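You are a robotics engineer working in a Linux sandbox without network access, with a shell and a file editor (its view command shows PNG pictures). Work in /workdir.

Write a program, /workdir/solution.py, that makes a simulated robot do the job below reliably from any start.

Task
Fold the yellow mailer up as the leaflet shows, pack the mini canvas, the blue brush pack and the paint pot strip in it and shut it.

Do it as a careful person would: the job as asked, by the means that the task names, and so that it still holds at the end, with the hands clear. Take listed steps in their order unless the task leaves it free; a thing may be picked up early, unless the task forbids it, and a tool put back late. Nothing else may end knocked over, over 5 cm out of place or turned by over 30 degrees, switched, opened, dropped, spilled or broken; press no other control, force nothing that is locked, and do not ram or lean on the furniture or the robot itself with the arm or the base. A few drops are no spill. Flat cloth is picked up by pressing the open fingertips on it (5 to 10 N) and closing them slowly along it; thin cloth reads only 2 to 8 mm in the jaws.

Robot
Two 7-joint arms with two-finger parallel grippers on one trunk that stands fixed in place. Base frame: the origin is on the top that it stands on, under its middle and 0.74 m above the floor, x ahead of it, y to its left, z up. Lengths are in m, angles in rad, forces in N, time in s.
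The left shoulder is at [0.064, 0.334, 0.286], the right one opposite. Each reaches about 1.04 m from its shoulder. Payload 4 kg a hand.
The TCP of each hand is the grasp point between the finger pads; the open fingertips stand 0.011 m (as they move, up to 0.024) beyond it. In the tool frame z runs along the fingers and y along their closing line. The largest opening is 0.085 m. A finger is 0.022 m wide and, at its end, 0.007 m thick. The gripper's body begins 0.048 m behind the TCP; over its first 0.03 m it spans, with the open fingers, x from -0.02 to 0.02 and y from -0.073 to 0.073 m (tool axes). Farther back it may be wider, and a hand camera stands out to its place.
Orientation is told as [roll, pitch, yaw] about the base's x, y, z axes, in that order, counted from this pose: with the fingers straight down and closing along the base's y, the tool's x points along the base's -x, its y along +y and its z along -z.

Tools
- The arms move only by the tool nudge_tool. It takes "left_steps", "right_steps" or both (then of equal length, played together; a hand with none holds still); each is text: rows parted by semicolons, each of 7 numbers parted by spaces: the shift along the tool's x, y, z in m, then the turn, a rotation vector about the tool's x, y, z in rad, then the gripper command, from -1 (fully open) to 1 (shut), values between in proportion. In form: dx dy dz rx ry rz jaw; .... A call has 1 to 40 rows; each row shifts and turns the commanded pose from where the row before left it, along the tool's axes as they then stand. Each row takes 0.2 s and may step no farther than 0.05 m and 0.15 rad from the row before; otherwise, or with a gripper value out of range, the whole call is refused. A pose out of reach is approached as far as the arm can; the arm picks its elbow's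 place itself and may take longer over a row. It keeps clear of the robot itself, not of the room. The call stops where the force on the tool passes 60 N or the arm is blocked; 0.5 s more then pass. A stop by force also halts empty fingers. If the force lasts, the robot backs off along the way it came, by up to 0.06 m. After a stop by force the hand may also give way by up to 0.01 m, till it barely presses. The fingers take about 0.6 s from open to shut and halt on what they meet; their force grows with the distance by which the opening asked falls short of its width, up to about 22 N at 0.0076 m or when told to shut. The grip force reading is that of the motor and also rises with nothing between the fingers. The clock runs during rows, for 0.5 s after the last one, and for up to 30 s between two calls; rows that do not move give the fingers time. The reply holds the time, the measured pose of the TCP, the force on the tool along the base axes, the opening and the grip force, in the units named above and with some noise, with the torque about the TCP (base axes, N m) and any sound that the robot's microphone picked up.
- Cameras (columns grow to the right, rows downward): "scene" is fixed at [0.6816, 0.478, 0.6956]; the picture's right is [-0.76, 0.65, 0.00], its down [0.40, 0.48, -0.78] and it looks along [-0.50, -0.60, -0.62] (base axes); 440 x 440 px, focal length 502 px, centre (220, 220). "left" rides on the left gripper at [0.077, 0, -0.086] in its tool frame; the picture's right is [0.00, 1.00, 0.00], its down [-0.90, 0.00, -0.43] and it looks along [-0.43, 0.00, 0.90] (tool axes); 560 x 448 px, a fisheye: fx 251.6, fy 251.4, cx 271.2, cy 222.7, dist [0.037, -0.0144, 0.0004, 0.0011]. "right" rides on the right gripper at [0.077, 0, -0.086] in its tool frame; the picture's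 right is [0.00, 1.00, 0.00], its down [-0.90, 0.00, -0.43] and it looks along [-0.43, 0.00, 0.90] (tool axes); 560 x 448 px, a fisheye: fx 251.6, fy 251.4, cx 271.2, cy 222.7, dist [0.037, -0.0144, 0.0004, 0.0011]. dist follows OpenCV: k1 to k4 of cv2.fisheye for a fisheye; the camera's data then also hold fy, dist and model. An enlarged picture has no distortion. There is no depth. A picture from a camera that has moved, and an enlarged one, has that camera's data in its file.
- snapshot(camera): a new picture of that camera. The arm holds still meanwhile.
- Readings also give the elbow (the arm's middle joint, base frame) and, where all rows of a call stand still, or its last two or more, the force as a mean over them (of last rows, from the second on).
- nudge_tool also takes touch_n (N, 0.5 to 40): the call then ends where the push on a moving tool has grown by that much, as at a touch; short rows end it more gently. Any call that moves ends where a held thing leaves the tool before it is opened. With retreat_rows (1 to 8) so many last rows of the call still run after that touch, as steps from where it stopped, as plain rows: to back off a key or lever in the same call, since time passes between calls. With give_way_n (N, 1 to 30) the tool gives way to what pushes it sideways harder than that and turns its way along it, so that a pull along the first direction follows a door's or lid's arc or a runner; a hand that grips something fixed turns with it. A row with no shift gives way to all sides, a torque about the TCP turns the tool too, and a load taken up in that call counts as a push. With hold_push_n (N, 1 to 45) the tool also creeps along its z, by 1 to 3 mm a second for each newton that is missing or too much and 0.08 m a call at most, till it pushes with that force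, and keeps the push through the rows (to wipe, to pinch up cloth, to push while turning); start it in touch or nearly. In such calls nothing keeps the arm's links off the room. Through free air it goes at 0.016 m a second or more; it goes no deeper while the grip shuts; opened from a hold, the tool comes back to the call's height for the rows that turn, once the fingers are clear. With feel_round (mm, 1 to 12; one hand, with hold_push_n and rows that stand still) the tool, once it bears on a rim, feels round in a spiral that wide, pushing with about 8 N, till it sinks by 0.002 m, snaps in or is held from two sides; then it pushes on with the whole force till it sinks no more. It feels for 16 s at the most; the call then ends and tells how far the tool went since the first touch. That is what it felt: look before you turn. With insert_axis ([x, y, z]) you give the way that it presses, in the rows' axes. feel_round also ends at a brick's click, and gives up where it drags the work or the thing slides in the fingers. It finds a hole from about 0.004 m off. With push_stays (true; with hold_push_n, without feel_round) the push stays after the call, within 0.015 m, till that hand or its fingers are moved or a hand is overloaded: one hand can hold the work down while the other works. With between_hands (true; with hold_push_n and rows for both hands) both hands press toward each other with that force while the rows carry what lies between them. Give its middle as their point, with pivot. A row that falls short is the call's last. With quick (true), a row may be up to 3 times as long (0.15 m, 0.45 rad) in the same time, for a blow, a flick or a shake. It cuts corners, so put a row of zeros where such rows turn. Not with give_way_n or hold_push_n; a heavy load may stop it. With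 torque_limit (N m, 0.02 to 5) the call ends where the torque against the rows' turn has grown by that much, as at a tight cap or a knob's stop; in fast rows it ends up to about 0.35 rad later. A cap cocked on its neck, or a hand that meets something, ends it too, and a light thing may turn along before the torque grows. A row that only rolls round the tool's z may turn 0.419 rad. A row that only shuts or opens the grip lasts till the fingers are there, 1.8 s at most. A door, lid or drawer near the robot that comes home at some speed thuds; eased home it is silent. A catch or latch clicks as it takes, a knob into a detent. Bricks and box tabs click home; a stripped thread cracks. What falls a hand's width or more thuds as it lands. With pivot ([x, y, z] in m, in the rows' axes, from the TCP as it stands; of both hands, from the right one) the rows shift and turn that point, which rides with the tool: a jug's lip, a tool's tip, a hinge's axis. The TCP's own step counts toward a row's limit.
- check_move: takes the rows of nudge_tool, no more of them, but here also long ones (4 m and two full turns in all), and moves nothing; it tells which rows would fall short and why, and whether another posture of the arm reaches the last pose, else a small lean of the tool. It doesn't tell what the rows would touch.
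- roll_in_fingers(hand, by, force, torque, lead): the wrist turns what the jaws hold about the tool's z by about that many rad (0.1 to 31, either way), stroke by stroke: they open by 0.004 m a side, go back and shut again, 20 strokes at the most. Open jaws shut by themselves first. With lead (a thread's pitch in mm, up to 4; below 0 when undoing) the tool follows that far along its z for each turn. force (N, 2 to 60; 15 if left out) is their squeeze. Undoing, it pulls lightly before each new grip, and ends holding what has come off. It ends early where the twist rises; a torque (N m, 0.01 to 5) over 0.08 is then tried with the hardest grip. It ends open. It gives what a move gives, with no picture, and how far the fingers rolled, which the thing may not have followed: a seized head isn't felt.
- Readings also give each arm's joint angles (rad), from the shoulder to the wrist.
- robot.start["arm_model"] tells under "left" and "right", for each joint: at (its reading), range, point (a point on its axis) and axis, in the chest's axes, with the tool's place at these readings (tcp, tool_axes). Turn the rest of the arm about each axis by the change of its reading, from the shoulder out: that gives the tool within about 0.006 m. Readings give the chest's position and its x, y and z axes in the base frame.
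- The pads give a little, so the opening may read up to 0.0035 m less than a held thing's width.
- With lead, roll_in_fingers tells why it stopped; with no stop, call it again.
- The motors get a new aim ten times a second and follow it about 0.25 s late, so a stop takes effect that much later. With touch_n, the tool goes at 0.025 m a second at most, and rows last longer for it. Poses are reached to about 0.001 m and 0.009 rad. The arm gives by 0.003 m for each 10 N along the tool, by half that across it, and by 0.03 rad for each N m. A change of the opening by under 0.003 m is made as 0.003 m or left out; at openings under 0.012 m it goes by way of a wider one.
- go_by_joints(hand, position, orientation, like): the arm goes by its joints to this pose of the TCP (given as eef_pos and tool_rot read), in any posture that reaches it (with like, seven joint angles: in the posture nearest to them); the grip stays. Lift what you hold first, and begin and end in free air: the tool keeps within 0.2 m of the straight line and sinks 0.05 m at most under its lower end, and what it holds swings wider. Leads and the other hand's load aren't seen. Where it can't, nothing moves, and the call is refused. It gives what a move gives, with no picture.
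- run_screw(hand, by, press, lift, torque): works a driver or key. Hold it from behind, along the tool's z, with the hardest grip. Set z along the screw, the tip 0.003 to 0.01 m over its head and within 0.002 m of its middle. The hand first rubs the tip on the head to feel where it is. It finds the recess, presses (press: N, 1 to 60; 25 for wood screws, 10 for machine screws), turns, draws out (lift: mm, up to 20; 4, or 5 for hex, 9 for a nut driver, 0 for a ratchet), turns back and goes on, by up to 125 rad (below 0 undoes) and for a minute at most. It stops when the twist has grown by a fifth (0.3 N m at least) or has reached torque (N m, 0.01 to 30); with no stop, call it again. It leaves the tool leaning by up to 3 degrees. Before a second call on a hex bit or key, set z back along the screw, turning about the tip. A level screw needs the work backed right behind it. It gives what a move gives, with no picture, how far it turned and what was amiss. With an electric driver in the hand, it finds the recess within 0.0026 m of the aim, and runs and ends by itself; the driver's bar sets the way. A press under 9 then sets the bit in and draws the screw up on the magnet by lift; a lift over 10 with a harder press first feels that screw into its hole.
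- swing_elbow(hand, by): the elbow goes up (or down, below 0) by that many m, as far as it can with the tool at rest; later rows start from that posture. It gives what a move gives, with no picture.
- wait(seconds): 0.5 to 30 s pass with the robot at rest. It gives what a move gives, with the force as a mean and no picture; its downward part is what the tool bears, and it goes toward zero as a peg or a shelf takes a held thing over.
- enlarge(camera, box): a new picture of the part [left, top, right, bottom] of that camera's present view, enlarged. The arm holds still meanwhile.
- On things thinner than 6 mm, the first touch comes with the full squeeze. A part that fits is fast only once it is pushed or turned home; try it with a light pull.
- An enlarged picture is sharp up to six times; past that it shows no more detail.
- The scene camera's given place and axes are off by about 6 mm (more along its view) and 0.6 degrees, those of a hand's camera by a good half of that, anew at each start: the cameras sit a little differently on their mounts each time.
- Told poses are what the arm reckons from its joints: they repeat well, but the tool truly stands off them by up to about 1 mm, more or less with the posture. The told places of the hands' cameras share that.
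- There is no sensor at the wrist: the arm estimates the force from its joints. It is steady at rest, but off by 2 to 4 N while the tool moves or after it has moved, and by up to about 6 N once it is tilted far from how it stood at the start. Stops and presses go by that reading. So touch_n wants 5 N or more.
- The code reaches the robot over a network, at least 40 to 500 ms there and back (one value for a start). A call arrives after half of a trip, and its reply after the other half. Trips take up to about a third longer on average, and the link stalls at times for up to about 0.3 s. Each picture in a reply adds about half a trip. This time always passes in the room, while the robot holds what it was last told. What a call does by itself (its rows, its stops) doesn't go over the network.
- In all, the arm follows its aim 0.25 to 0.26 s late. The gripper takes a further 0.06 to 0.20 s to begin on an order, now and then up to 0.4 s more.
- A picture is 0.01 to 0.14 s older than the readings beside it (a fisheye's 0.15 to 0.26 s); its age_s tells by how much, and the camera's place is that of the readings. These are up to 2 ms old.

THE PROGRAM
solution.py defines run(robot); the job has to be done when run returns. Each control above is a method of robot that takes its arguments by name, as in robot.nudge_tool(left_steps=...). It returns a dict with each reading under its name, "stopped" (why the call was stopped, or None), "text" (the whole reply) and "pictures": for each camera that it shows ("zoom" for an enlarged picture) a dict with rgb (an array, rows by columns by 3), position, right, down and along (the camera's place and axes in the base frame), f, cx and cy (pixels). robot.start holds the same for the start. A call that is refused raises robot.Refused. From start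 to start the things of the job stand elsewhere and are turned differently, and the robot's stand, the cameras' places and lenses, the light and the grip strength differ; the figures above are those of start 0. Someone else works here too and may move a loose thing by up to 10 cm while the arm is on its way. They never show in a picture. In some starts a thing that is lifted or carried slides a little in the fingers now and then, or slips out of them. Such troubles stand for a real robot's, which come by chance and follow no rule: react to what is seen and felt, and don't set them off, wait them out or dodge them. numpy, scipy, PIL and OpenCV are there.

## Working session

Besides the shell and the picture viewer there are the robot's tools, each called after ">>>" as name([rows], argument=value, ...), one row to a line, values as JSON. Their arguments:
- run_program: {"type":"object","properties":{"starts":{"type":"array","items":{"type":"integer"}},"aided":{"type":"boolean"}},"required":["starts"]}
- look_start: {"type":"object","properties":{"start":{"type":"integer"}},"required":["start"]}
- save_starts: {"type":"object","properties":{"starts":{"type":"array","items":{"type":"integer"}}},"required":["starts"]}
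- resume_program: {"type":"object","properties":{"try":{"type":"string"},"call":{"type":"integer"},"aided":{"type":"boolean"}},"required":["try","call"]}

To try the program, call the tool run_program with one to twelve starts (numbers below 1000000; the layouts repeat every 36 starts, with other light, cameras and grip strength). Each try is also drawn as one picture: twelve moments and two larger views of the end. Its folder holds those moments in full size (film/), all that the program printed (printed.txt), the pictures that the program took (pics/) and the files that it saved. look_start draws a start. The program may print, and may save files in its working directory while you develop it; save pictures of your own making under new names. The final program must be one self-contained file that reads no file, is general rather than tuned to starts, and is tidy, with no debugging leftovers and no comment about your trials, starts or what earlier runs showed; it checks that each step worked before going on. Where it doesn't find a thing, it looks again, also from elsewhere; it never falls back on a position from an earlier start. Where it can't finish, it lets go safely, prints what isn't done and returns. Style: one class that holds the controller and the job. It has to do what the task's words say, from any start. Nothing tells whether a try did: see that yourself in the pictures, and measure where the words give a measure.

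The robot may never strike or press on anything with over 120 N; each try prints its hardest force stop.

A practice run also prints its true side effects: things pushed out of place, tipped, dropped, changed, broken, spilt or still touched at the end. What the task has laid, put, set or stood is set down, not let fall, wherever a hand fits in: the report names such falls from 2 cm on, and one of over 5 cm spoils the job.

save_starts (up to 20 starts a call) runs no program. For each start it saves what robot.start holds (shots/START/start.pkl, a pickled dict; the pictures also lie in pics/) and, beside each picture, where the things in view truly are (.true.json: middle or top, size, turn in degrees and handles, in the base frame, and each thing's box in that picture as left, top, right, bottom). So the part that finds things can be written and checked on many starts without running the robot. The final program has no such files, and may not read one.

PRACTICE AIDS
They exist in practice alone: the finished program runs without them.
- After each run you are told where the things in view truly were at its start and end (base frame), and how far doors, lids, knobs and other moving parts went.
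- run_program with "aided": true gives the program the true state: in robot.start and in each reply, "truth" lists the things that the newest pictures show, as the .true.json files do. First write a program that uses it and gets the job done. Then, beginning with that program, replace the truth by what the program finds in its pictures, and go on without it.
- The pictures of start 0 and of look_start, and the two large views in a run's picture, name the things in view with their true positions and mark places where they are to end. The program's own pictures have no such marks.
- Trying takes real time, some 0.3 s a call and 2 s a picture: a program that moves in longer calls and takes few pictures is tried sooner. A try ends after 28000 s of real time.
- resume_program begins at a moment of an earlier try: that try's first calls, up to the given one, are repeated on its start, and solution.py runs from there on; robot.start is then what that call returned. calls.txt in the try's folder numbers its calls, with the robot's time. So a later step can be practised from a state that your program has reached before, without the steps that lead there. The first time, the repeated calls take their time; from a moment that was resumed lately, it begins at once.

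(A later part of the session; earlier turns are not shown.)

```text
Trying again: the left hand fell short.
Trying again: the right hand was stopped in row 3 (right hand): the force on the tool passed its limit at 70 N (the readings are from after the stop); the commanded pose is now the measured one.
Not done: packing the three things, shutting it (the paint pot strip could not be packed).

start 366: the program ran to its end; ended at 1177 s after 550 calls; force stops 0; side effects: none; picture: runs/080_start366/film.png
truly, at the start (base frame, m): yellow mailer middle [0.18, 0.148, 0.002], turned -115.0 degrees; mini canvas middle [0.085, -0.186, 0.008], turned -38.0 degrees; yellow mailer inside top [0.183, 0.147, 0.003], turned -115.0 degrees; blue brush pack middle [0.095, 0.701, 0.008], turned -152.0 degrees; paint pot strip middle [0.21, -0.188, 0.009], turned 110.0 degrees; leaflet middle [0.395, 0.644, 0.133], turned -103.0 degrees; yellow mailer lid middle [0.362, 0.064, 0.002], turned to -0.0 degrees (shut 90.0, open 0.0); yellow mailer tuck flap middle [0.45, 0.023, 0.002], turned to -0.0 degrees (shut 90.0, open 0.0); yellow mailer back wall middle [0.272, 0.105, 0.002], turned to -0.0 degrees (shut 90.0, open 0.0); yellow mailer right lid wing middle [0.312, -0.046, 0.002], turned to 0.0 degrees (shut 90.0, open 0.0); yellow mailer left lid wing middle [0.413, 0.173, 0.002], turned to 0.0 degrees (shut 90.0, open 0.0); yellow mailer right back ear middle [0.216, -0.011, 0.002], turned to 0.0 degrees (shut 90.0, open 0.0); yellow mailer left back ear middle [0.325, 0.223, 0.002], turned to 0.0 degrees (shut 90.0, open 0.0); yellow mailer right outer wall middle [0.12, 0.02, 0.002], turned to -0.0 degrees (shut 90.0, open 0.0); yellow mailer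 left outer wall middle [0.239, 0.276, 0.002], turned to -0.0 degrees (shut 90.0, open 0.0); yellow mailer right wall top middle [0.103, -0.017, 0.002], turned to 0.0 degrees (shut 90.0, open 0.0)
truly, at the end (base frame, m): leaflet middle [0.413, -0.72, 0.133], turned -90.0 degrees; yellow mailer right wall top middle [0.299, -0.142, 0.077], turned to 86.6 degrees (shut 90.0, open 0.0); yellow mailer left wall top middle [0.297, -0.343, 0.077], turned to 88.6 degrees (shut 90.0, open 0.0); yellow mailer right outer wall middle [0.299, -0.139, 0.039], turned to 89.7 degrees (shut 90.0, open 0.0); yellow mailer left outer wall middle [0.297, -0.346, 0.039], turned to 89.6 degrees (shut 90.0, open 0.0); yellow mailer right inner wall middle [0.299, -0.146, 0.04], turned to 92.8 degrees (shut 90.0, open 0.0); yellow mailer right lid wing middle [0.297, -0.155, 0.046], turned to 99.2 degrees (shut 90.0, open 0.0); yellow mailer left inner wall middle [0.297, -0.339, 0.04], turned to 90.8 degrees (shut 90.0, open 0.0); yellow mailer left lid wing middle [0.296, -0.33, 0.046], turned to 98.8 degrees (shut 90.0, open 0.0); yellow mailer lid middle [0.297, -0.243, 0.074], turned to 91.2 degrees (shut 90.0, open 0.0); yellow mailer front wall middle [0.362, -0.243, 0.039], turned to 89.4 degrees (shut 90.0, open 0.0); canvas ledge middle [0.094, -0.635, 0.011], turned 180.0 degrees; yellow mailer back wall middle [0.234, -0.242, 0.039], turned to 91.0 degrees (shut 90.0, open 0.0)
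truly, parts that move: yellow mailer lid turns from 90 (shut) to 0 (open) degrees: -0 at the start, -54 to 91.2 on the way, 91.2 at the end; yellow mailer tuck flap turns from 90 (shut) to 0 (open) degrees: -0 at the start, -0.5 to 111.1 on the way, 88.5 at the end; yellow mailer back wall turns from 90 (shut) to 0 (open) degrees: -0 at the start, -0.7 to 91 on the way, 91 at the end; yellow mailer right lid wing turns from 90 (shut) to 0 (open) degrees: 0 at the start, 0 to 172 on the way, 99.2 at the end; yellow mailer left lid wing turns from 90 (shut) to 0 (open) degrees: 0 at the start, 0 to 171 on the way, 98.8 at the end; yellow mailer right back ear turns from 90 (shut) to 0 (open) degrees: 0 at the start, 0 to 164.6 on the way, 90.1 at the end; yellow mailer left back ear turns from 90 (shut) to 0 (open) degrees: 0 at the start, 0 to 164 on the way, 89.6 at the end; yellow mailer right outer wall turns from 90 (shut) to 0 (open) degrees: -0 at the start, -0 to 90.4 on the way, 89.7 at the end

start 367: the program ran to its end; ended at 816 s after 474 calls; force stops 0; side effects: none; picture: runs/080_start367/film.png
truly, at the start (base frame, m): yellow mailer middle [0.265, -0.14, 0.002], turned 92.0 degrees; mini canvas middle [0.324, 0.194, 0.008], turned -138.0 degrees; yellow mailer inside top [0.261, -0.141, 0.003], turned 92.0 degrees; blue brush pack middle [0.186, -0.63, 0.008], turned 108.0 degrees; paint pot strip middle [0.041, 0.128, 0.009], turned -30.0 degrees; yellow mailer right front ear middle [0.362, -0.009, 0.002], turned to -0.0 degrees (shut 90.0, open 0.0); yellow mailer left inner wall middle [0.272, -0.362, 0.002], turned to 0.0 degrees (shut 90.0, open 0.0); yellow mailer front wall middle [0.367, -0.137, 0.002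], turned to 0.0 degrees (shut 90.0, open 0.0); yellow mailer left wall top middle [0.271, -0.322, 0.002], turned to 0.0 degrees (shut 90.0, open 0.0); yellow mailer left front ear middle [0.369, -0.266, 0.002], turned to -0.0 degrees (shut 90.0, open 0.0); yellow mailer right outer wall middle [0.261, 0.001, 0.002], turned to -0.0 degrees (shut 90.0, open 0.0); yellow mailer left outer wall middle [0.269, -0.281, 0.002], turned to -0.0 degrees (shut 90.0, open 0.0); yellow mailer right wall top middle [0.26, 0.041, 0.002], turned to 0.0 degrees (shut 90.0, open 0.0); yellow mailer right inner wall middle [0.259, 0.082, 0.002], turned to 0.0 degrees (shut 90.0, open 0.0)
truly, at the end (base frame, m): yellow mailer left wall top middle [0.298, -0.343, 0.077], turned to 88.6 degrees (shut 90.0, open 0.0); yellow mailer right wall top middle [0.295, -0.142, 0.077], turned to 86.7 degrees (shut 90.0, open 0.0); yellow mailer left front ear middle [0.333, -0.342, 0.038], turned to 89.6 degrees (shut 90.0, open 0.0); yellow mailer left outer wall middle [0.298, -0.346, 0.039], turned to 89.6 degrees (shut 90.0, open 0.0); yellow mailer right outer wall middle [0.294, -0.139, 0.039], turned to 89.7 degrees (shut 90.0, open 0.0); yellow mailer left inner wall middle [0.298, -0.339, 0.04], turned to 90.8 degrees (shut 90.0, open 0.0); yellow mailer right inner wall middle [0.295, -0.146, 0.04], turned to 92.8 degrees (shut 90.0, open 0.0); yellow mailer right lid wing middle [0.293, -0.154, 0.046], turned to 97.5 degrees (shut 90.0, open 0.0); yellow mailer left lid wing middle [0.296, -0.33, 0.046], turned to 99.2 degrees (shut 90.0, open 0.0); yellow mailer lid middle [0.296, -0.243, 0.074], turned to 91.2 degrees (shut 90.0, open 0.0); yellow mailer front wall middle [0.36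, -0.242, 0.039], turned to 89.4 degrees (shut 90.0, open 0.0); yellow mailer tuck flap middle [0.357, -0.242, 0.038], turned to 88.4 degrees (shut 90.0, open 0.0); yellow mailer back wall middle [0.233, -0.244, 0.039], turned to 90.9 degrees (shut 90.0, open 0.0)
truly, parts that move: yellow mailer right front ear turns from 90 (shut) to 0 (open) degrees: -0 at the start, -25.1 to 156.3 on the way, 89.7 at the end; yellow mailer left inner wall turns from 90 (shut) to 0 (open) degrees: 0 at the start, 0 to 123.7 on the way, 90.8 at the end; yellow mailer front wall turns from 90 (shut) to 0 (open) degrees: 0 at the start, 0 to 145.7 on the way, 89.4 at the end; yellow mailer left wall top turns from 90 (shut) to 0 (open) degrees: 0 at the start, 0 to 90.3 on the way, 88.6 at the end; yellow mailer left front ear turns from 90 (shut) to 0 (open) degrees: -0 at the start, -25.1 to 156.5 on the way, 89.6 at the end; yellow mailer right outer wall turns from 90 (shut) to 0 (open) degrees: -0 at the start, -0 to 90.5 on the way, 89.7 at the end; yellow mailer left outer wall turns from 90 (shut) to 0 (open) degrees: -0 at the start, -0 to 90.4 on the way, 89.6 at the end; yellow mailer right wall top turns from 90 (shut) to 0 (open) degrees: 0 at the start, 0 to 88.3 on the way, 86.7 at the end

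start 368: the program ran to its end; ended at 926 s after 472 calls; force stops 0; side effects: none; picture: runs/080_start368/film.png
truly, at the start (base frame, m): yellow mailer middle [0.345, -0.198, 0.002], turned 94.0 degrees; mini canvas middle [0.012, 0.147, 0.008], turned 63.0 degrees; yellow mailer inside top [0.341, -0.198, 0.003], turned 94.0 degrees; blue brush pack middle [0.234, -0.572, 0.008], turned 86.0 degrees; paint pot strip middle [0.278, 0.128, 0.009], turned -149.0 degrees; yellow mailer left inner wall middle [0.361, -0.419, 0.002], turned to 0.0 degrees (shut 90.0, open 0.0); yellow mailer left wall top middle [0.358, -0.379, 0.002], turned to 0.0 degrees (shut 90.0, open 0.0); yellow mailer left front ear middle [0.454, -0.319, 0.002], turned to -0.0 degrees (shut 90.0, open 0.0); yellow mailer left outer wall middle [0.355, -0.338, 0.002], turned to -0.0 degrees (shut 90.0, open 0.0); yellow mailer right front ear middle [0.436, -0.062, 0.002], turned to -0.0 degrees (shut 90.0, open 0.0); yellow mailer left back ear middle [0.254, -0.333, 0.002], turned to 0.0 degrees (shut 90.0, open 0.0); yellow mailer front wall middle [0.446, -0.19, 0.002], turned to 0.0 degrees (shut 90.0, open 0.0); yellow mailer right outer wall middle [0.335, -0.057, 0.002], turned to -0.0 degrees (shut 90.0, open 0.0); yellow mailer right wall top middle [0.332, -0.016, 0.002], turned to 0.0 degrees (shut 90.0, open 0.0); yellow mailer right inner wall middle [0.329, 0.024, 0.002], turned to 0.0 degrees (shut 90.0, open 0.0); yellow mailer left lid wing middle [0.152, -0.332, 0.002], turned to 0.0 degrees (shut 90.0, open 0.0)
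truly, at the end (base frame, m): yellow mailer middle [0.3, -0.241, 0.002], turned 90.0 degrees; yellow mailer right wall top middle [0.301, -0.141, 0.077], turned to 87.9 degrees (shut 90.0, open 0.0); yellow mailer left wall top middle [0.299, -0.341, 0.077], turned to 88.4 degrees (shut 90.0, open 0.0); yellow mailer left front ear middle [0.335, -0.341, 0.038], turned to 89.6 degrees (shut 90.0, open 0.0); yellow mailer right outer wall middle [0.301, -0.138, 0.039], turned to 89.6 degrees (shut 90.0, open 0.0); yellow mailer left outer wall middle [0.299, -0.345, 0.039], turned to 89.6 degrees (shut 90.0, open 0.0); yellow mailer right inner wall middle [0.3, -0.145, 0.04], turned to 91.6 degrees (shut 90.0, open 0.0); yellow mailer right lid wing middle [0.299, -0.154, 0.046], turned to 99.2 degrees (shut 90.0, open 0.0); yellow mailer left lid wing middle [0.298, -0.33, 0.046], turned to 96.3 degrees (shut 90.0, open 0.0); yellow mailer left inner wall middle [0.299, -0.337, 0.04], turned to 91.0 degrees (shut 90.0, open 0.0); yellow mailer lid middle [0.3, -0.241, 0.074], turned to 91.1 degrees (shut 90.0, open 0.0); yellow mailer front wall middle [0.364, -0.241, 0.039], turned to 89.3 degrees (shut 90.0, open 0.0); yellow mailer tuck flap middle [0.361, -0.241, 0.038], turned to 88.5 degrees (shut 90.0, open 0.0); yellow mailer back wall middle [0.236, -0.241, 0.039], turned to 91.0 degrees (shut 90.0, open 0.0)
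truly, parts that move: yellow mailer left inner wall turns from 90 (shut) to 0 (open) degrees: 0 at the start, 0 to 122.7 on the way, 91 at the end; yellow mailer left wall top turns from 90 (shut) to 0 (open) degrees: 0 at the start, 0 to 90.5 on the way, 88.4 at the end; yellow mailer left front ear turns from 90 (shut) to 0 (open) degrees: -0 at the start, -25.3 to 156.3 on the way, 89.6 at the end; yellow mailer left outer wall turns from 90 (shut) to 0 (open) degrees: -0 at the start, -0 to 90.4 on the way, 89.6 at the end; yellow mailer right front ear turns from 90 (shut) to 0 (open) degrees: -0 at the start, -25.3 to 156.2 on the way, 89.7 at the end; yellow mailer left back ear turns from 90 (shut) to 0 (open) degrees: 0 at the start, 0 to 166.3 on the way, 89.6 at the end; yellow mailer front wall turns from 90 (shut) to 0 (open) degrees: 0 at the start, 0 to 145.7 on the way, 89.3 at the end; yellow mailer right outer wall turns from 90 (shut) to 0 (open) degrees: -0 at the start, -0.1 to 90.4 on the way, 89.6 at the end

start 369: the program ran to its end; ended at 923 s after 499 calls; force stops 0; side effects: none; picture: runs/080_start369/film.png
truly, at the start (base frame, m): yellow mailer middle [0.2, -0.123, 0.002], turned 115.0 degrees; mini canvas middle [0.199, 0.202, 0.008], turned 70.0 degrees; yellow mailer inside top [0.197, -0.125, 0.003], turned 115.0 degrees; blue brush pack middle [0.268, -0.564, 0.008], turned 125.0 degrees; paint pot strip middle [0.369, 0.169, 0.009], turned -100.0 degrees; yellow mailer front wall middle [0.292, -0.081, 0.002], turned to 0.0 degrees (shut 90.0, open 0.0); yellow mailer right front ear middle [0.237, 0.036, 0.002], turned to -0.0 degrees (shut 90.0, open 0.0); yellow mailer left front ear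 middle [0.345, -0.198, 0.002], turned to -0.0 degrees (shut 90.0, open 0.0); yellow mailer left inner wall middle [0.293, -0.325, 0.002], turned to 0.0 degrees (shut 90.0, open 0.0); yellow mailer left wall top middle [0.277, -0.288, 0.002], turned to 0.0 degrees (shut 90.0, open 0.0); yellow mailer right outer wall middle [0.141, 0.005, 0.002], turned to -0.0 degrees (shut 90.0, open 0.0); yellow mailer right wall top middle [0.124, 0.042, 0.002], turned to 0.0 degrees (shut 90.0, open 0.0); yellow mailer left outer wall middle [0.259, -0.251, 0.002], turned to -0.0 degrees (shut 90.0, open 0.0); yellow mailer right inner wall middle [0.107, 0.078, 0.002], turned to 0.0 degrees (shut 90.0, open 0.0); yellow mailer left back ear middle [0.163, -0.282, 0.002], turned to 0.0 degrees (shut 90.0, open 0.0); yellow mailer back wall middle [0.108, -0.166, 0.002], turned to -0.0 degrees (shut 90.0, open 0.0)
truly, at the end (base frame, m): yellow mailer middle [0.3, -0.242, 0.002], turned 90.0 degrees; yellow mailer right wall top middle [0.299, -0.141, 0.077], turned to 88.1 degrees (shut 90.0, open 0.0); yellow mailer left wall top middle [0.3, -0.342, 0.077], turned to 89.8 degrees (shut 90.0, open 0.0); yellow mailer right outer wall middle [0.299, -0.138, 0.039], turned to 89.7 degrees (shut 90.0, open 0.0); yellow mailer left outer wall middle [0.3, -0.345, 0.039], turned to 89.6 degrees (shut 90.0, open 0.0); yellow mailer right lid wing middle [0.298, -0.153, 0.046], turned to 97.4 degrees (shut 90.0, open 0.0); yellow mailer right inner wall middle [0.299, -0.145, 0.04], turned to 91.4 degrees (shut 90.0, open 0.0); yellow mailer left lid wing middle [0.299, -0.33, 0.046], turned to 97.1 degrees (shut 90.0, open 0.0); yellow mailer left inner wall middle [0.3, -0.338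, 0.04], turned to 89.7 degrees (shut 90.0, open 0.0); yellow mailer lid middle [0.299, -0.242, 0.074], turned to 91.1 degrees (shut 90.0, open 0.0); yellow mailer front wall middle [0.364, -0.241, 0.039], turned to 89.3 degrees (shut 90.0, open 0.0); yellow mailer tuck flap middle [0.361, -0.241, 0.038], turned to 88.5 degrees (shut 90.0, open 0.0); yellow mailer back wall middle [0.236, -0.242, 0.039], turned to 91.0 degrees (shut 90.0, open 0.0)
truly, parts that move: yellow mailer front wall turns from 90 (shut) to 0 (open) degrees: 0 at the start, 0 to 145.4 on the way, 89.3 at the end; yellow mailer right front ear turns from 90 (shut) to 0 (open) degrees: -0 at the start, -24.3 to 156.6 on the way, 89.7 at the end; yellow mailer left front ear turns from 90 (shut) to 0 (open) degrees: -0 at the start, -24.3 to 156 on the way, 89.6 at the end; yellow mailer left inner wall turns from 90 (shut) to 0 (open) degrees: 0 at the start, 0 to 122 on the way, 89.7 at the end; yellow mailer left wall top turns from 90 (shut) to 0 (open) degrees: 0 at the start, 0 to 91.7 on the way, 89.8 at the end; yellow mailer right outer wall turns from 90 (shut) to 0 (open) degrees: -0 at the start, -0 to 90.4 on the way, 89.7 at the end; yellow mailer right wall top turns from 90 (shut) to 0 (open) degrees: 0 at the start, 0 to 89.5 on the way, 88.1 at the end; yellow mailer left outer wall turns from 90 (shut) to 0 (open) degrees: -0 at the start, -0 to 90.4 on the way, 89.6 at the end

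start 370: the program ran to its end; ended at 832 s after 494 calls; force stops 0; side effects: none; picture: runs/080_start370/film.png
truly, at the start (base frame, m): yellow mailer middle [0.194, -0.247, 0.002], turned 87.0 degrees; mini canvas middle [0.101, 0.191, 0.008], turned 57.0 degrees; yellow mailer inside top [0.19, -0.246, 0.003], turned 87.0 degrees; blue brush pack middle [0.266, -0.667, 0.008], turned 23.0 degrees; paint pot strip middle [0.351, 0.039, 0.009], turned 76.0 degrees; yellow mailer right front ear middle [0.301, -0.123, 0.002], turned to -0.0 degrees (shut 90.0, open 0.0); yellow mailer left front ear middle [0.286, -0.381, 0.002], turned to -0.0 degrees (shut 90.0, open 0.0); yellow mailer front wall middle [0.295, -0.252, 0.002], turned to 0.0 degrees (shut 90.0, open 0.0); yellow mailer right wall top middle [0.204, -0.065, 0.002], turned to 0.0 degrees (shut 90.0, open 0.0); yellow mailer right outer wall middle [0.201, -0.106, 0.002], turned to -0.0 degrees (shut 90.0, open 0.0); yellow mailer right inner wall middle [0.206, -0.025, 0.002], turned to 0.0 degrees (shut 90.0, open 0.0); yellow mailer left inner wall middle [0.181, -0.468, 0.002], turned to 0.0 degrees (shut 90.0, open 0.0); yellow mailer left wall top middle [0.183, -0.428, 0.002], turned to 0.0 degrees (shut 90.0, open 0.0); yellow mailer left outer wall middle [0.186, -0.387, 0.002], turned to -0.0 degrees (shut 90.0, open 0.0)
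truly, at the end (base frame, m): yellow mailer left wall top middle [0.299, -0.341, 0.077], turned to 88.9 degrees (shut 90.0, open 0.0); yellow mailer right wall top middle [0.297, -0.141, 0.077], turned to 87.8 degrees (shut 90.0, open 0.0); yellow mailer left outer wall middle [0.299, -0.345, 0.039], turned to 89.6 degrees (shut 90.0, open 0.0); yellow mailer right outer wall middle [0.297, -0.138, 0.039], turned to 89.6 degrees (shut 90.0, open 0.0); yellow mailer left lid wing middle [0.298, -0.33, 0.046], turned to 96.5 degrees (shut 90.0, open 0.0); yellow mailer left inner wall middle [0.299, -0.338, 0.04], turned to 90.6 degrees (shut 90.0, open 0.0); yellow mailer right lid wing middle [0.296, -0.152, 0.046], turned to 96.3 degrees (shut 90.0, open 0.0); yellow mailer right inner wall middle [0.297, -0.145, 0.04], turned to 91.6 degrees (shut 90.0, open 0.0); yellow mailer lid middle [0.298, -0.241, 0.074], turned to 91.1 degrees (shut 90.0, open 0.0); yellow mailer front wall middle [0.362, -0.241, 0.039], turned to 89.3 degrees (shut 90.0, open 0.0); yellow mailer tuck flap middle [0.359, -0.241, 0.038], turned to 88.5 degrees (shut 90.0, open 0.0); yellow mailer back wall middle [0.235, -0.242, 0.039], turned to 91.0 degrees (shut 90.0, open 0.0)
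truly, parts that move: yellow mailer right front ear turns from 90 (shut) to 0 (open) degrees: -0 at the start, -26.5 to 154.1 on the way, 89.6 at the end; yellow mailer left front ear turns from 90 (shut) to 0 (open) degrees: -0 at the start, -26.5 to 155.3 on the way, 89.6 at the end; yellow mailer front wall turns from 90 (shut) to 0 (open) degrees: 0 at the start, 0 to 146.1 on the way, 89.3 at the end; yellow mailer right wall top turns from 90 (shut) to 0 (open) degrees: 0 at the start, 0 to 89.3 on the way, 87.8 at the end; yellow mailer right outer wall turns from 90 (shut) to 0 (open) degrees: -0 at the start, -0 to 90.4 on the way, 89.6 at the end; yellow mailer right inner wall turns from 90 (shut) to 0 (open) degrees: 0 at the start, 0 to 123.5 on the way, 91.6 at the end; yellow mailer left inner wall turns from 90 (shut) to 0 (open) degrees: 0 at the start, 0 to 123.1 on the way, 90.6 at the end; yellow mailer left wall top turns from 90 (shut) to 0 (open) degrees: 0 at the start, 0 to 90.6 on the way, 88.9 at the end

start 371: the program ran to its end; ended at 924 s after 482 calls; force stops 0; side effects: none; picture: runs/080_start371/film.png
truly, at the start (base frame, m): yellow mailer middle [0.224, -0.177, 0.002], turned 76.0 degrees; mini canvas middle [0.004, 0.137, 0.008], turned 43.0 degrees; yellow mailer inside top [0.22, -0.176, 0.003], turned 76.0 degrees; blue brush pack middle [0.22, -0.547, 0.008], turned -84.0 degrees; paint pot strip middle [0.282, 0.199, 0.009], turned 174.0 degrees; yellow mailer right front ear middle [0.352, -0.076, 0.002], turned to -0.0 degrees (shut 90.0, open 0.0); yellow mailer front wall middle [0.323, -0.201, 0.002], turned to 0.0 degrees (shut 90.0, open 0.0); yellow mailer right outer wall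 middle [0.258, -0.04, 0.002], turned to -0.0 degrees (shut 90.0, open 0.0); yellow mailer right wall top middle [0.267, 0.0, 0.002], turned to 0.0 degrees (shut 90.0, open 0.0); yellow mailer right inner wall middle [0.277, 0.039, 0.002], turned to 0.0 degrees (shut 90.0, open 0.0); yellow mailer left front ear middle [0.291, -0.326, 0.002], turned to -0.0 degrees (shut 90.0, open 0.0)
truly, at the end (base frame, m): yellow mailer right wall top middle [0.28, -0.143, 0.077], turned to 86.3 degrees (shut 90.0, open 0.0); yellow mailer left wall top middle [0.279, -0.344, 0.077], turned to 87.8 degrees (shut 90.0, open 0.0); yellow mailer right outer wall middle [0.28, -0.14, 0.039], turned to 89.7 degrees (shut 90.0, open 0.0); yellow mailer left outer wall middle [0.279, -0.347, 0.039], turned to 89.6 degrees (shut 90.0, open 0.0); yellow mailer right lid wing middle [0.279, -0.155, 0.046], turned to 96.0 degrees (shut 90.0, open 0.0); yellow mailer right inner wall middle [0.28, -0.147, 0.04], turned to 93.1 degrees (shut 90.0, open 0.0); yellow mailer left lid wing middle [0.278, -0.332, 0.046], turned to 96.7 degrees (shut 90.0, open 0.0); yellow mailer left inner wall middle [0.279, -0.34, 0.04], turned to 91.7 degrees (shut 90.0, open 0.0); yellow mailer lid middle [0.279, -0.244, 0.074], turned to 91.2 degrees (shut 90.0, open 0.0); yellow mailer front wall middle [0.344, -0.244, 0.039], turned to 89.4 degrees (shut 90.0, open 0.0); yellow mailer tuck flap middle [0.341, -0.244, 0.038], turned to 88.5 degrees (shut 90.0, open 0.0); yellow mailer back wall middle [0.216, -0.243, 0.039], turned to 90.9 degrees (shut 90.0, open 0.0)
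truly, parts that move: yellow mailer right front ear turns from 90 (shut) to 0 (open) degrees: -0 at the start, -27.9 to 156.4 on the way, 89.7 at the end; yellow mailer front wall turns from 90 (shut) to 0 (open) degrees: 0 at the start, 0 to 147.1 on the way, 89.4 at the end; yellow mailer right outer wall turns from 90 (shut) to 0 (open) degrees: -0 at the start, -0 to 90.5 on the way, 89.7 at the end; yellow mailer right wall top turns from 90 (shut) to 0 (open) degrees: 0 at the start, 0 to 88.1 on the way, 86.3 at the end; yellow mailer right inner wall turns from 90 (shut) to 0 (open) degrees: 0 at the start, 0 to 126.4 on the way, 93.1 at the end; yellow mailer left front ear turns from 90 (shut) to 0 (open) degrees: -0 at the start, -27.9 to 155.5 on the way, 89.6 at the end; yellow mailer left inner wall turns from 90 (shut) to 0 (open) degrees: 0 at the start, 0 to 124.8 on the way, 91.7 at the end; yellow mailer left wall top turns from 90 (shut) to 0 (open) degrees: 0 at the start, 0 to 89.8 on the way, 87.8 at the end
```

View /workdir/runs/080_start364/film.png

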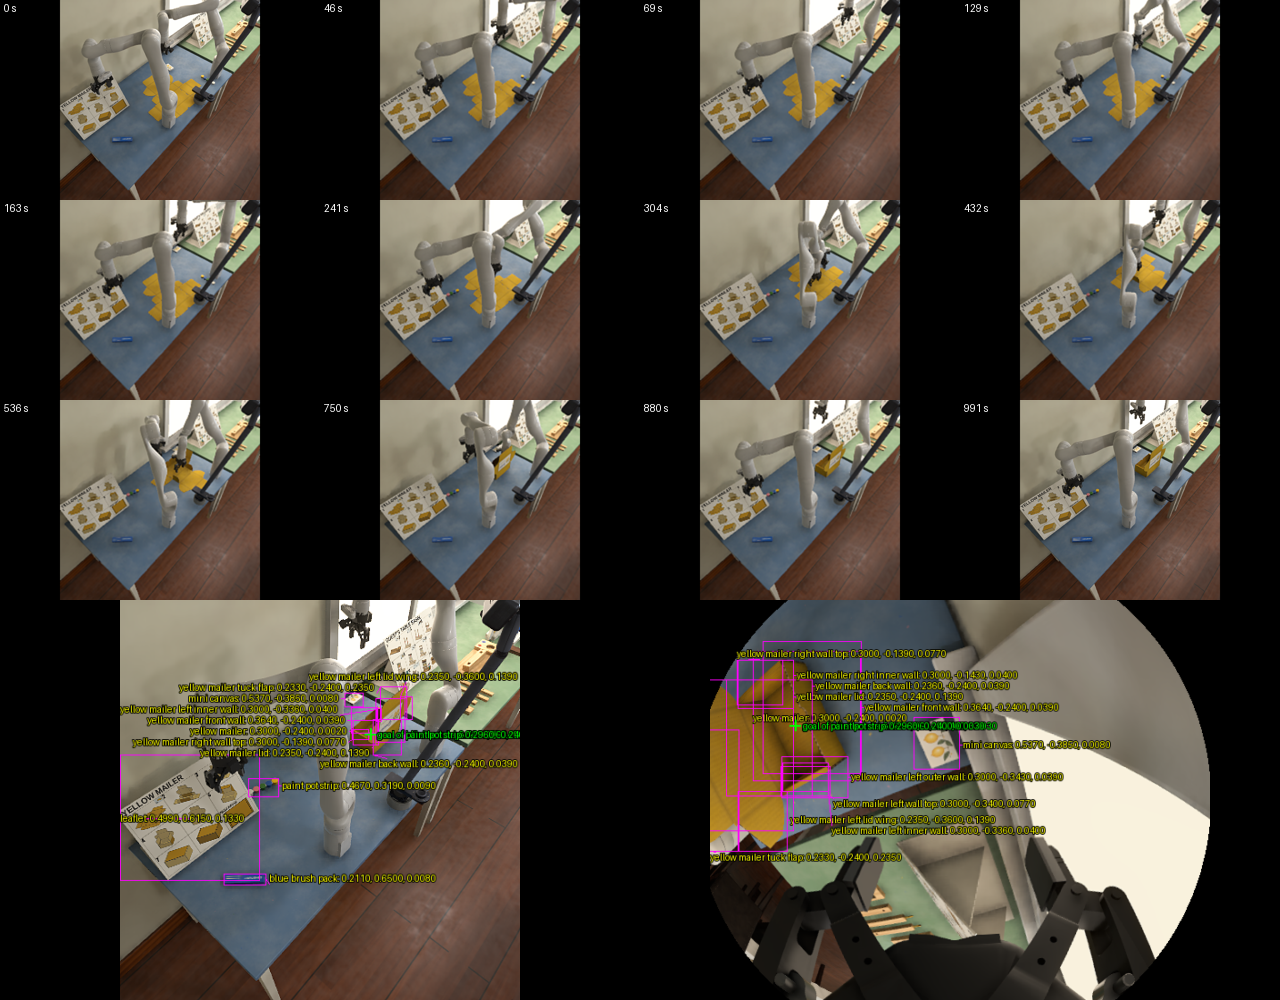

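View /workdir/runs/080_start365/film.png

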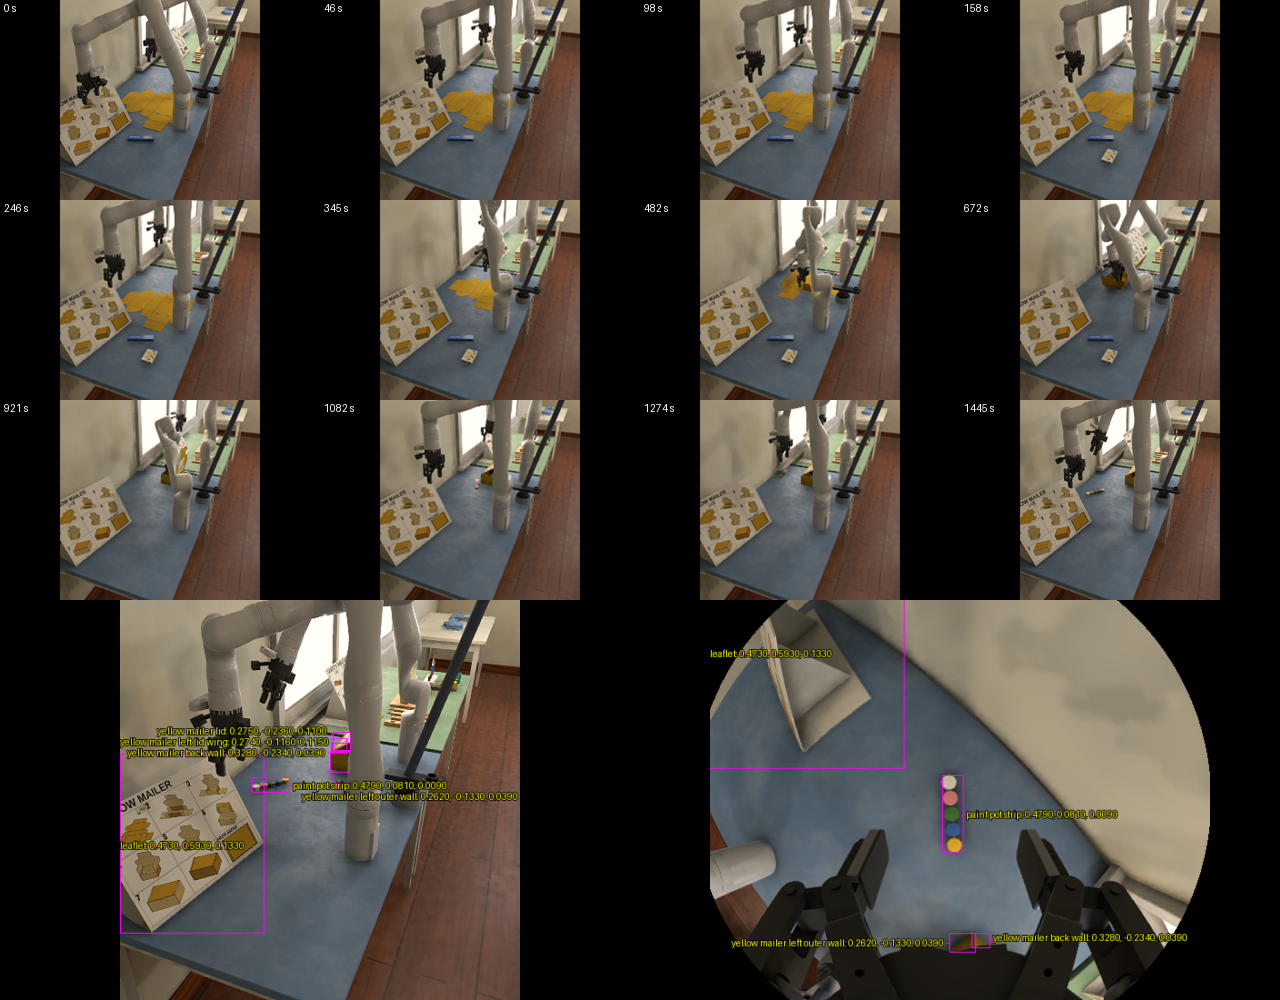

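```bash
cd /workdir; ls runs/080_start364; head -c 1500 runs/080_start364/calls.txt; wc runs/080_start364/calls.txt; ls runs/080_start364/pics | head; cat dev/harness.py; cat dev/wrapper.py; cat dev/state.py
```

```text
calls.txt
film
film.png
pics
printed.txt
solution.py
1 1.1 s nudge_tool
2 9.0 s nudge_tool
3 12.4 s go_by_joints
4 18.5 s nudge_tool
5 18.7 s snapshot
6 22.4 s nudge_tool
7 22.6 s snapshot
8 27.1 s nudge_tool
9 28.5 s swing_elbow
10 30.7 s go_by_joints
11 30.9 s snapshot
12 33.8 s nudge_tool
13 34.0 s snapshot
14 39.0 s nudge_tool
15 42.0 s go_by_joints
16 42.2 s snapshot
17 45.9 s nudge_tool
18 47.9 s go_by_joints
19 48.1 s snapshot
20 52.5 s nudge_tool
21 54.8 s go_by_joints
22 55.0 s snapshot
23 57.8 s nudge_tool
24 58.0 s snapshot
25 63.1 s nudge_tool
26 66.0 s go_by_joints
27 68.7 s enlarge
28 93.1 s nudge_tool
29 96.4 s nudge_tool
30 98.4 s go_by_joints
31 98.5 s snapshot
32 98.9 s snapshot
33 99.2 s enlarge
34 108.3 s nudge_tool
35 110.2 s nudge_tool
36 110.5 s check_move
37 115.3 s nudge_tool
38 115.6 s snapshot
39 117.8 s nudge_tool
40 119.5 s nudge_tool
41 121.3 s nudge_tool
42 122.5 s nudge_tool
43 124.9 s check_move
44 129.2 s nudge_tool
45 130.5 s nudge_tool
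46 132.7 s check_move
47 132.9 s check_move
48 133.2 s check_move
49 133.4 s check_move
50 133.7 s check_move
51 133.9 s check_move
52 134.2 s check_move
53 134.3 s check_move
54 134.7 s check_move
55 134.8 s check_move
56 135.1 s check_move
57 135.3 s check_move
58 135.6 s check_move
59 135.8 s check_move
60 136.1 s check_move
61 136.3 s check_move
62 136.6 s check_move
63 136.8 s check_move
64 137.0 s check_move
65 137.2 s check_move
66 137.5 s check_move
67 137.7 s check_move
68 138.0 s check_move
69 138.2 s check_move
70 138.5 s check_move
71 138.7 s check_  571  2284 12631 runs/080_start364/calls.txt
000_left.json
000_left.png
000_right.json
000_right.png
000_scene.json
000_scene.png
007_left.json
007_left.png
009_left.json
009_left.png
import sys, pickle, os, re, time, traceback
sys.path.insert(0,'/workdir/dev')
if os.environ.get('JOB'): sys.path.insert(0,'/workdir/dev/'+os.environ['JOB'])
import numpy as np
from job import *
import job
np.set_printoptions(precision=4,suppress=True,linewidth=200)
NAME={'front':'front wall','back':'back wall','lid':'lid','tuck':'tuck flap'}
for sd,w in ((1,'right'),(-1,'left')):
    NAME.update({('front ear',sd):w+' front ear',('back ear',sd):w+' back ear',('outer',sd):w+' outer wall',('top',sd):w+' wall top',('inner',sd):w+' inner wall',('wing',sd):w+' lid wing'})
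KEEP=('aim','clicks','mounts','place','angles','slack','items','free','tall','zone','edge','stack','sites','dock','wall','stands','gains','anchors')
def short(n): return ''.join(w[0] for w in NAME[n].split())
import cv2, glob
def pack_reply(r):
    r=dict(r)
    if 'pictures' in r: r['pictures']={k:dict(p,rgb=cv2.imencode('.png',np.asarray(p['rgb'],np.uint8))[1]) for k,p in r['pictures'].items()}
    return r
def unpack_reply(r):
    r=dict(r)
    if 'pictures' in r: r['pictures']={k:dict(p,rgb=cv2.imdecode(p['rgb'],1)) for k,p in r['pictures'].items()}
    return r
def stream(run):
    f=open(sorted(glob.glob('/workdir/runs/%s*'%run))[0]+'/replies.pkl','rb'); out=[]
    while True:
        try: out.append(pickle.load(f))
        except EOFError: return out
class Ended(BaseException): pass
class Tape:
    """Records replies; replays the first n of an earlier run."""
    def __init__(s,robot,run=None,n=0):
        s.robot=robot; s.rec=stream(run) if run else None; s.n=n; s.i=0
        s.Refused=robot.Refused if robot else KeyError
        s.start=unpack_reply(s.rec[0][1]) if run else robot.start
        s.f=open('replies.pkl','wb') if robot else None
        s.put('start',pack_reply(s.start))
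    def put(s,*x):
        if s.f: pickle.dump(x,s.f); s.f.flush()
    def __getattr__(s,name):
        def f(**k):
            if s.i<s.n:
                if s.i+1>=len(s.rec): raise Ended()
                s.i+=1; nm,r=s.rec[s.i][:2]
                if nm!=name: raise Ended('replay differs at %d: %s, was %s'%(s.i,name,nm))
                s.put(*s.rec[s.i]); return unpack_reply(r)
            if not s.robot: raise Ended()
            r=getattr(s.robot,name)(**k); s.i+=1; s.put(name,pack_reply(r),k); return r
        return f
class Dev(Packer):
    cheat=False
    def __init__(s,robot,run=None,n=0):
        robot=Tape(robot,run,n)
        s.T={}; s.seen={}; s.f=open('log.txt','w'); s.n=0; s.t0=time.time(); s.rec=[]; s.states={}
        job.print=lambda *a: s.log('PRINT',*a)
        super().__init__(robot); s.take(robot.start)
    def log(s,*a): print(*a,file=s.f,flush=True)
    def take(s,r):
        if 'truth' in r:
            s.seen={t['name'].replace('yellow mailer ',''):t for t in r['truth']}; s.T.update(s.seen)
    def where(s,k=2):
        fr=sys._getframe(2); names=[]
        while fr and fr.f_code.co_name!='run':
            if fr.f_code.co_name not in ('move','shift','call','<lambda>','<listcomp>','<genexpr>','locate','snapshot','travel','work','go','crease'): names.append(fr.f_code.co_name)
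            fr=fr.f_back
        return '<'.join(names[:k])
    def call(s,name,**k):
        q0={h:s.state[h+'_joint angles'] for h in SIDE}
        r=super().call(name,**k); s.take(r); s.n+=1
        o='%d %.0f %s'%(s.n,s.state['t'],s.where()); A=turn(EZ*s.place[2])
        for h in ('left','right'):
            if h+'_steps' in k and name=='nudge_tool':
                p,R,w=s.pose(h); a=sys._getframe(1).f_locals.get('part',[s.aim[h]])[-1]
                tip=A.T@(p+R[:,2]*tip_reach(w)-[*s.place[:2],0])
                o+=' %s tip%s e%s F%s w%.1f'%(h[0].upper(),np.round(tip*1000).astype(int),np.round(A.T@(p-a[0])*1000).astype(int),np.round(A.T@r[h+'_contact_force']).astype(int),w*1000)
        if name!='nudge_tool': o+=' '+name
        if name in ('swing_elbow','go_by_joints'): o+=' %s %s -> %s'%(k['hand'],np.round(q0[k['hand']],1),np.round(r[k['hand']+'_joint angles'],1))
        if r.get('stopped'): o+=' STOP '+r['stopped'][:110]
        ex=[l[:200] for l in r['text'].split('\n') if not l.startswith(('t:','left_','right_','left joints','right joints','chest','stop')) and l.strip()]
        if ex and name not in('snapshot','enlarge'): o+=' '+str(ex)
        An={''.join(w[0] for w in n.split()):round(t['now']) for n,t in s.seen.items() if 'now' in t}
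        old=getattr(s,'A',{}); ch={n:v for n,v in An.items() if abs(v-old.get(n,0))>=2}; s.A={**old,**ch}
        if ch: o+=' '+' '.join('%s=%d'%kv for kv in ch.items())
        m=s.seen.get('yellow mailer'); mm=m and (round(m['centre'][0]*1000),round(m['centre'][1]*1000),round(m['yaw']),m['tilt'])
        if mm and mm!=getattr(s,'mm',None): o+=' box%s'%(mm,); s.mm=mm
        for n in ITEMS:
            t=s.seen.get(n); v=t and np.array([*(np.array(t['centre'])*1000),t['yaw'],t['tilt']]).round().astype(int)
            if t and (not hasattr(s,n) or abs(v-getattr(s,n)).max()>2): o+=' %s%s'%(n.split()[1],v); setattr(s,n,v)
        s.log(re.sub(' +',' ',o).replace('[ ','['))
        return r
    def truth(s):
        m=s.T.get('yellow mailer')
        if not m: return None,{}
        pl=np.r_[m['centre'][:2],m['yaw']*DEG]
        f=s.seen.get('front wall') or s.seen.get('back wall')
        return pl,{n:s.T[t]['now'] for n,t in NAME.items() if t in s.T}
    def fit(s,pictures,cameras=()):
        before=dict(place=s.place,angles=dict(s.angles),slack=dict(s.slack),mounts=dict(s.mounts))
        k=super().fit(pictures,cameras); pl,an=s.truth()
        if pl is not None:
            e=(s.place-pl); e=np.r_[e[:2]@turn(EZ*pl[2])[:2,:2]*1000,wrap(e[2])/DEG]
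            s.log('FIT',s.where(3),k,np.round(e,1),' '.join('%s %d/%d'%(short(n),round(s.angles[n]),round(an[n])) for n in an if abs(an[n]-s.angles[n])>3))
            if s.cheat: s.place=pl; s.angles={**s.angles,**{n:v for n,v in an.items() if n in s.slack}}
        else: s.log('FIT',s.where(3),k,np.round(s.place*[1000,1000,1/DEG],1),' '.join('%s %d'%(short(n),round(s.angles[n])) for n in s.slack if s.slack[n]>1))
        return k
    def measure(s,name,expected):
        s.costs=[]; a=super().measure(name,expected); s.log('MEASURE',name,round(a),'true',s.T.get(NAME[name],{}).get('now'),[int(c-min(s.costs)) for c in s.costs]); return a
    def mismatch(s,*a):
        c=super().mismatch(*a); s.costs.append(c); return c
    def find(s,name,picture,centre,half,base=0.0):
        l,p=super().find(name,picture,centre,half,base); t=s.T.get(name)
        if l>0.8: s.log('FIND',name,'%.2f'%l,np.round(p*[1000,1000,1/DEG]),t and np.round(np.r_[(p[:2]-t['centre'][:2])*1000,(p[2]/DEG-t['yaw']+90)%180-90]))
        return l,p
    def choose(s,c):
        r=super().choose(c); s.log('CHOSE',r[0],np.round(r[1][-1][0],3),r[2:],'n',len(r[1]),'top %.2f'%max(p[0][2] for p in r[1])); return r
    def swing(s,hand,start,end,*a):
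        s.last_swing=a; return super().swing(hand,start,end,*a)
    def reaches(s,hand,way):
        r=super().reaches(hand,way)
        if len(getattr(s,"last_swing",()))>1: s.log("LEANING",r,np.round(s.last_swing,2))
        return r
    def let_go(s):
        s.log('LETGO',traceback.format_exc()[-700:]); super().let_go()
    def go(s,f=None):
        try: (f or s.work)(); s.log('DONE')
        except (Exception,Ended) as e: s.log('FAILED',traceback.format_exc()[-900:])
        s.log('real',round(time.time()-s.t0))
    def load(s,run,n):
        d=pickle.load(open('/workdir/dev/states/%s_%d.pkl'%(run,n),'rb'))
        for a in KEEP:
            if d.get(a) is not None: setattr(s,a,d[a])
        s.robot.start=dict(s.robot.start,pictures=d['pictures']); s.n=n; s.T=d['T']
        s.take(s.state)
        if s.dock is None and s.edge: s.plan_sites()
    def angs(s,*names):
        s.log('   ANG',' '.join('%s=%.1f'%(short(n),s.T[NAME[n]]['now']) for n in names if NAME[n] in s.T))
import sys; sys.path.insert(0,'/workdir/dev')
from harness import *
def run(robot):
    Dev(robot).go()
import sys,os; sys.path.insert(0,'/workdir/dev')
from harness import *
run=sys.argv[1]; ns=[int(a) for a in sys.argv[2:]]
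os.makedirs("/tmp/rep"+run,exist_ok=True); os.chdir("/tmp/rep"+run)
class D(Dev):
    def call(s,name,**k):
        if s.n in ns:
            pickle.dump(dict({a:getattr(s,a,None) for a in KEEP},T=s.T,pictures=s.robot.start['pictures']),open('/workdir/dev/states/%s_%d.pkl'%(run,s.n),'wb'))
        return super().call(name,**k)
s=D(None,run,max(ns)); s.cheat='truth' in s.robot.start and not os.environ.get('NOCHEAT'); s.go()
os.system('tail -4 log.txt')
```

```bash
cd /workdir; cat dev/mont.py; awk '{print $1":"$2":"substr($4,1,5)}' runs/080_start364/calls.txt | sed -n '34,175p' | grep -v check | tr '\n' ' '; echo; echo; awk '{print $1":"$2":"substr($4,1,5)}' runs/080_start364/calls.txt | sed -n '460,571p' | tr '\n' ' '; echo;  ls runs/080_start364/pics | grep png | tr '\n' ' '
```

```text
import sys
from PIL import Image, ImageDraw
def mont(fs,out,cols=3,w=None):
    ims=[Image.open(f).convert('RGB') for f in fs]
    if w: ims=[i.resize((w,int(i.height*w/i.width)),Image.LANCZOS) for i in ims]
    W=max(i.width for i in ims);H=max(i.height for i in ims)
    M=Image.new('RGB',(W*min(cols,len(ims)),H*((len(ims)+cols-1)//cols)))
    for k,(i,f) in enumerate(zip(ims,fs)):
        ImageDraw.Draw(i).text((3,3),f.split('/')[-1],fill=(255,0,0))
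        M.paste(i,((k%cols)*W,(k//cols)*H))
    M.save(out)
if __name__=='__main__':
    mont(sys.argv[3:],'/tmp/m.png',int(sys.argv[1]),int(sys.argv[2]) or None)
34:108.3:nudge 35:110.2:nudge 37:115.3:nudge 38:115.6:snaps 39:117.8:nudge 40:119.5:nudge 41:121.3:nudge 42:122.5:nudge 44:129.2:nudge 45:130.5:nudge 132:152.6:nudge 133:153.8:nudge 134:155.1:nudge 135:157.2:nudge 136:158.4:go_by 137:162.8:nudge 138:164.4:nudge 139:164.7:snaps 140:165.0:snaps 141:165.3:enlar 142:175.8:nudge 143:177.6:nudge 145:187.9:nudge 146:189.7:nudge 147:189.9:snaps 148:192.0:nudge 149:193.7:nudge 150:195.0:nudge 151:196.1:nudge 153:202.0:nudge 154:203.9:nudge 155:205.7:nudge 156:207.0:nudge 157:208.3:nudge 158:209.8:nudge 159:214.5:nudge 160:216.9:go_by 161:218.7:nudge 162:218.8:snaps 163:219.2:snaps 164:219.4:enlar 165:225.1:nudge 166:228.0:nudge 167:228.2:snaps 168:228.5:snaps 169:228.8:enlar 170:231.4:nudge 171:233.8:nudge 172:236.4:nudge 173:238.1:nudge 174:238.2:snaps 175:238.6:snaps 

460:768.5:nudge 461:770.0:nudge 462:771.7:nudge 463:773.2:nudge 464:774.9:nudge 465:775.1:snaps 466:775.4:snaps 467:775.7:enlar 468:780.0:nudge 469:781.4:nudge 470:786.3:nudge 471:786.6:check 472:792.2:nudge 473:792.4:snaps 474:794.6:nudge 475:796.2:nudge 476:798.1:nudge 477:802.4:nudge 478:802.7:check 479:808.8:nudge 480:809.0:snaps 481:811.2:nudge 482:812.6:nudge 483:814.5:nudge 484:819.2:nudge 485:819.5:check 486:825.3:nudge 487:825.5:snaps 488:827.7:nudge 489:829.1:nudge 490:831.0:nudge 491:835.3:nudge 492:835.6:check 493:841.5:nudge 494:841.7:snaps 495:843.9:nudge 496:845.3:nudge 497:847.3:nudge 498:852.0:nudge 499:852.3:check 500:857.6:nudge 501:857.8:snaps 502:860.1:nudge 503:861.4:nudge 504:863.4:nudge 505:867.6:nudge 506:867.9:check 507:874.4:nudge 508:874.6:snaps 509:876.9:nudge 510:878.2:nudge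 511:880.1:nudge 512:885.3:nudge 513:885.6:check 514:891.7:nudge 515:891.9:snaps 516:894.1:nudge 517:895.5:nudge 518:897.6:nudge 519:902.5:nudge 520:902.8:check 521:909.1:nudge 522:909.4:snaps 523:911.6:nudge 524:913.0:nudge 525:914.9:nudge 526:920.1:nudge 527:920.4:check 528:924.9:nudge 529:925.1:snaps 530:927.2:nudge 531:928.5:nudge 532:930.5:nudge 533:933.8:nudge 534:934.1:check 535:939.2:nudge 536:939.4:snaps 537:941.7:nudge 538:943.1:nudge 539:945.2:nudge 540:949.0:nudge 541:949.2:check 542:954.1:nudge 543:954.3:snaps 544:956.4:nudge 545:957.6:nudge 546:959.5:nudge 547:963.3:nudge 548:963.6:check 549:968.5:nudge 550:968.7:snaps 551:970.9:nudge 552:972.3:nudge 553:973.3:nudge 554:974.2:nudge 555:976.1:nudge 556:977.0:nudge 557:977.9:nudge 558:978.8:nudge 559:979.7:nudge 560:980.6:nudge 561:981.5:nudge 562:982.4:nudge 563:983.3:nudge 564:984.2:nudge 565:985.2:nudge 566:986.0:nudge 567:987.0:nudge 568:987.9:nudge 569:988.8:nudge 570:989.6:nudge 571:990.6:nudge 
000_left.png 000_right.png 000_scene.png 007_left.png 009_left.png 014_left.png 017_left.png 021_right.png 025_right.png 029_right.png 032_right.png 036_zoom.png 043_left.png 044_right.png 045_zoom.png 052_right.png 159_left.png 160_right.png 161_zoom.png 169_right.png 186_left.png 187_right.png 188_zoom.png 192_left.png 193_right.png 194_zoom.png 199_left.png 200_right.png 201_zoom.png 204_left.png 205_right.png 206_zoom.png 211_left.png 212_right.png 213_zoom.png 218_left.png 219_right.png 220_zoom.png 226_left.png 227_right.png 228_zoom.png 232_left.png 233_right.png 234_zoom.png 237_left.png 238_right.png 239_zoom.png 243_left.png 244_right.png 245_zoom.png 255_left.png 256_right.png 257_zoom.png 262_left.png 263_right.png 264_zoom.png 271_left.png 272_right.png 273_zoom.png 281_left.png 282_right.png 283_zoom.png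 287_left.png 288_right.png 289_zoom.png 298_left.png 299_right.png 300_zoom.png 308_left.png 309_right.png 310_zoom.png 312_left.png 313_right.png 314_zoom.png 320_left.png 321_right.png 322_zoom.png 332_left.png 333_right.png 334_zoom.png 336_left.png 337_right.png 338_zoom.png 348_left.png 349_right.png 350_zoom.png 352_left.png 353_right.png 354_zoom.png 365_left.png 366_right.png 367_zoom.png 371_left.png 372_right.png 373_zoom.png 377_left.png 378_right.png 379_zoom.png 390_left.png 391_right.png 392_zoom.png 395_left.png 396_right.png 397_zoom.png 407_left.png 408_right.png 409_zoom.png 415_left.png 416_right.png 417_zoom.png 421_left.png 422_right.png 423_zoom.png 427_left.png 428_right.png 429_zoom.png 431_left.png 432_right.png 433_zoom.png 439_left.png 440_right.png 441_zoom.png 458_left.png 459_right.png 460_zoom.png 466_left.png 467_right.png 468_zoom.png 470_left.png 471_right.png 472_zoom.png 478_left.png 479_right.png 480_zoom.png 499_left.png 500_right.png 501_zoom.png 503_left.png 504_right.png 505_zoom.png 511_left.png 512_right.png 513_zoom.png 520_right.png 527_right.png 534_right.png 542_right.png 549_right.png 556_right.png 564_right.png 571_right.png 578_right.png 586_right.png 593_right.png 600_right.png 
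```

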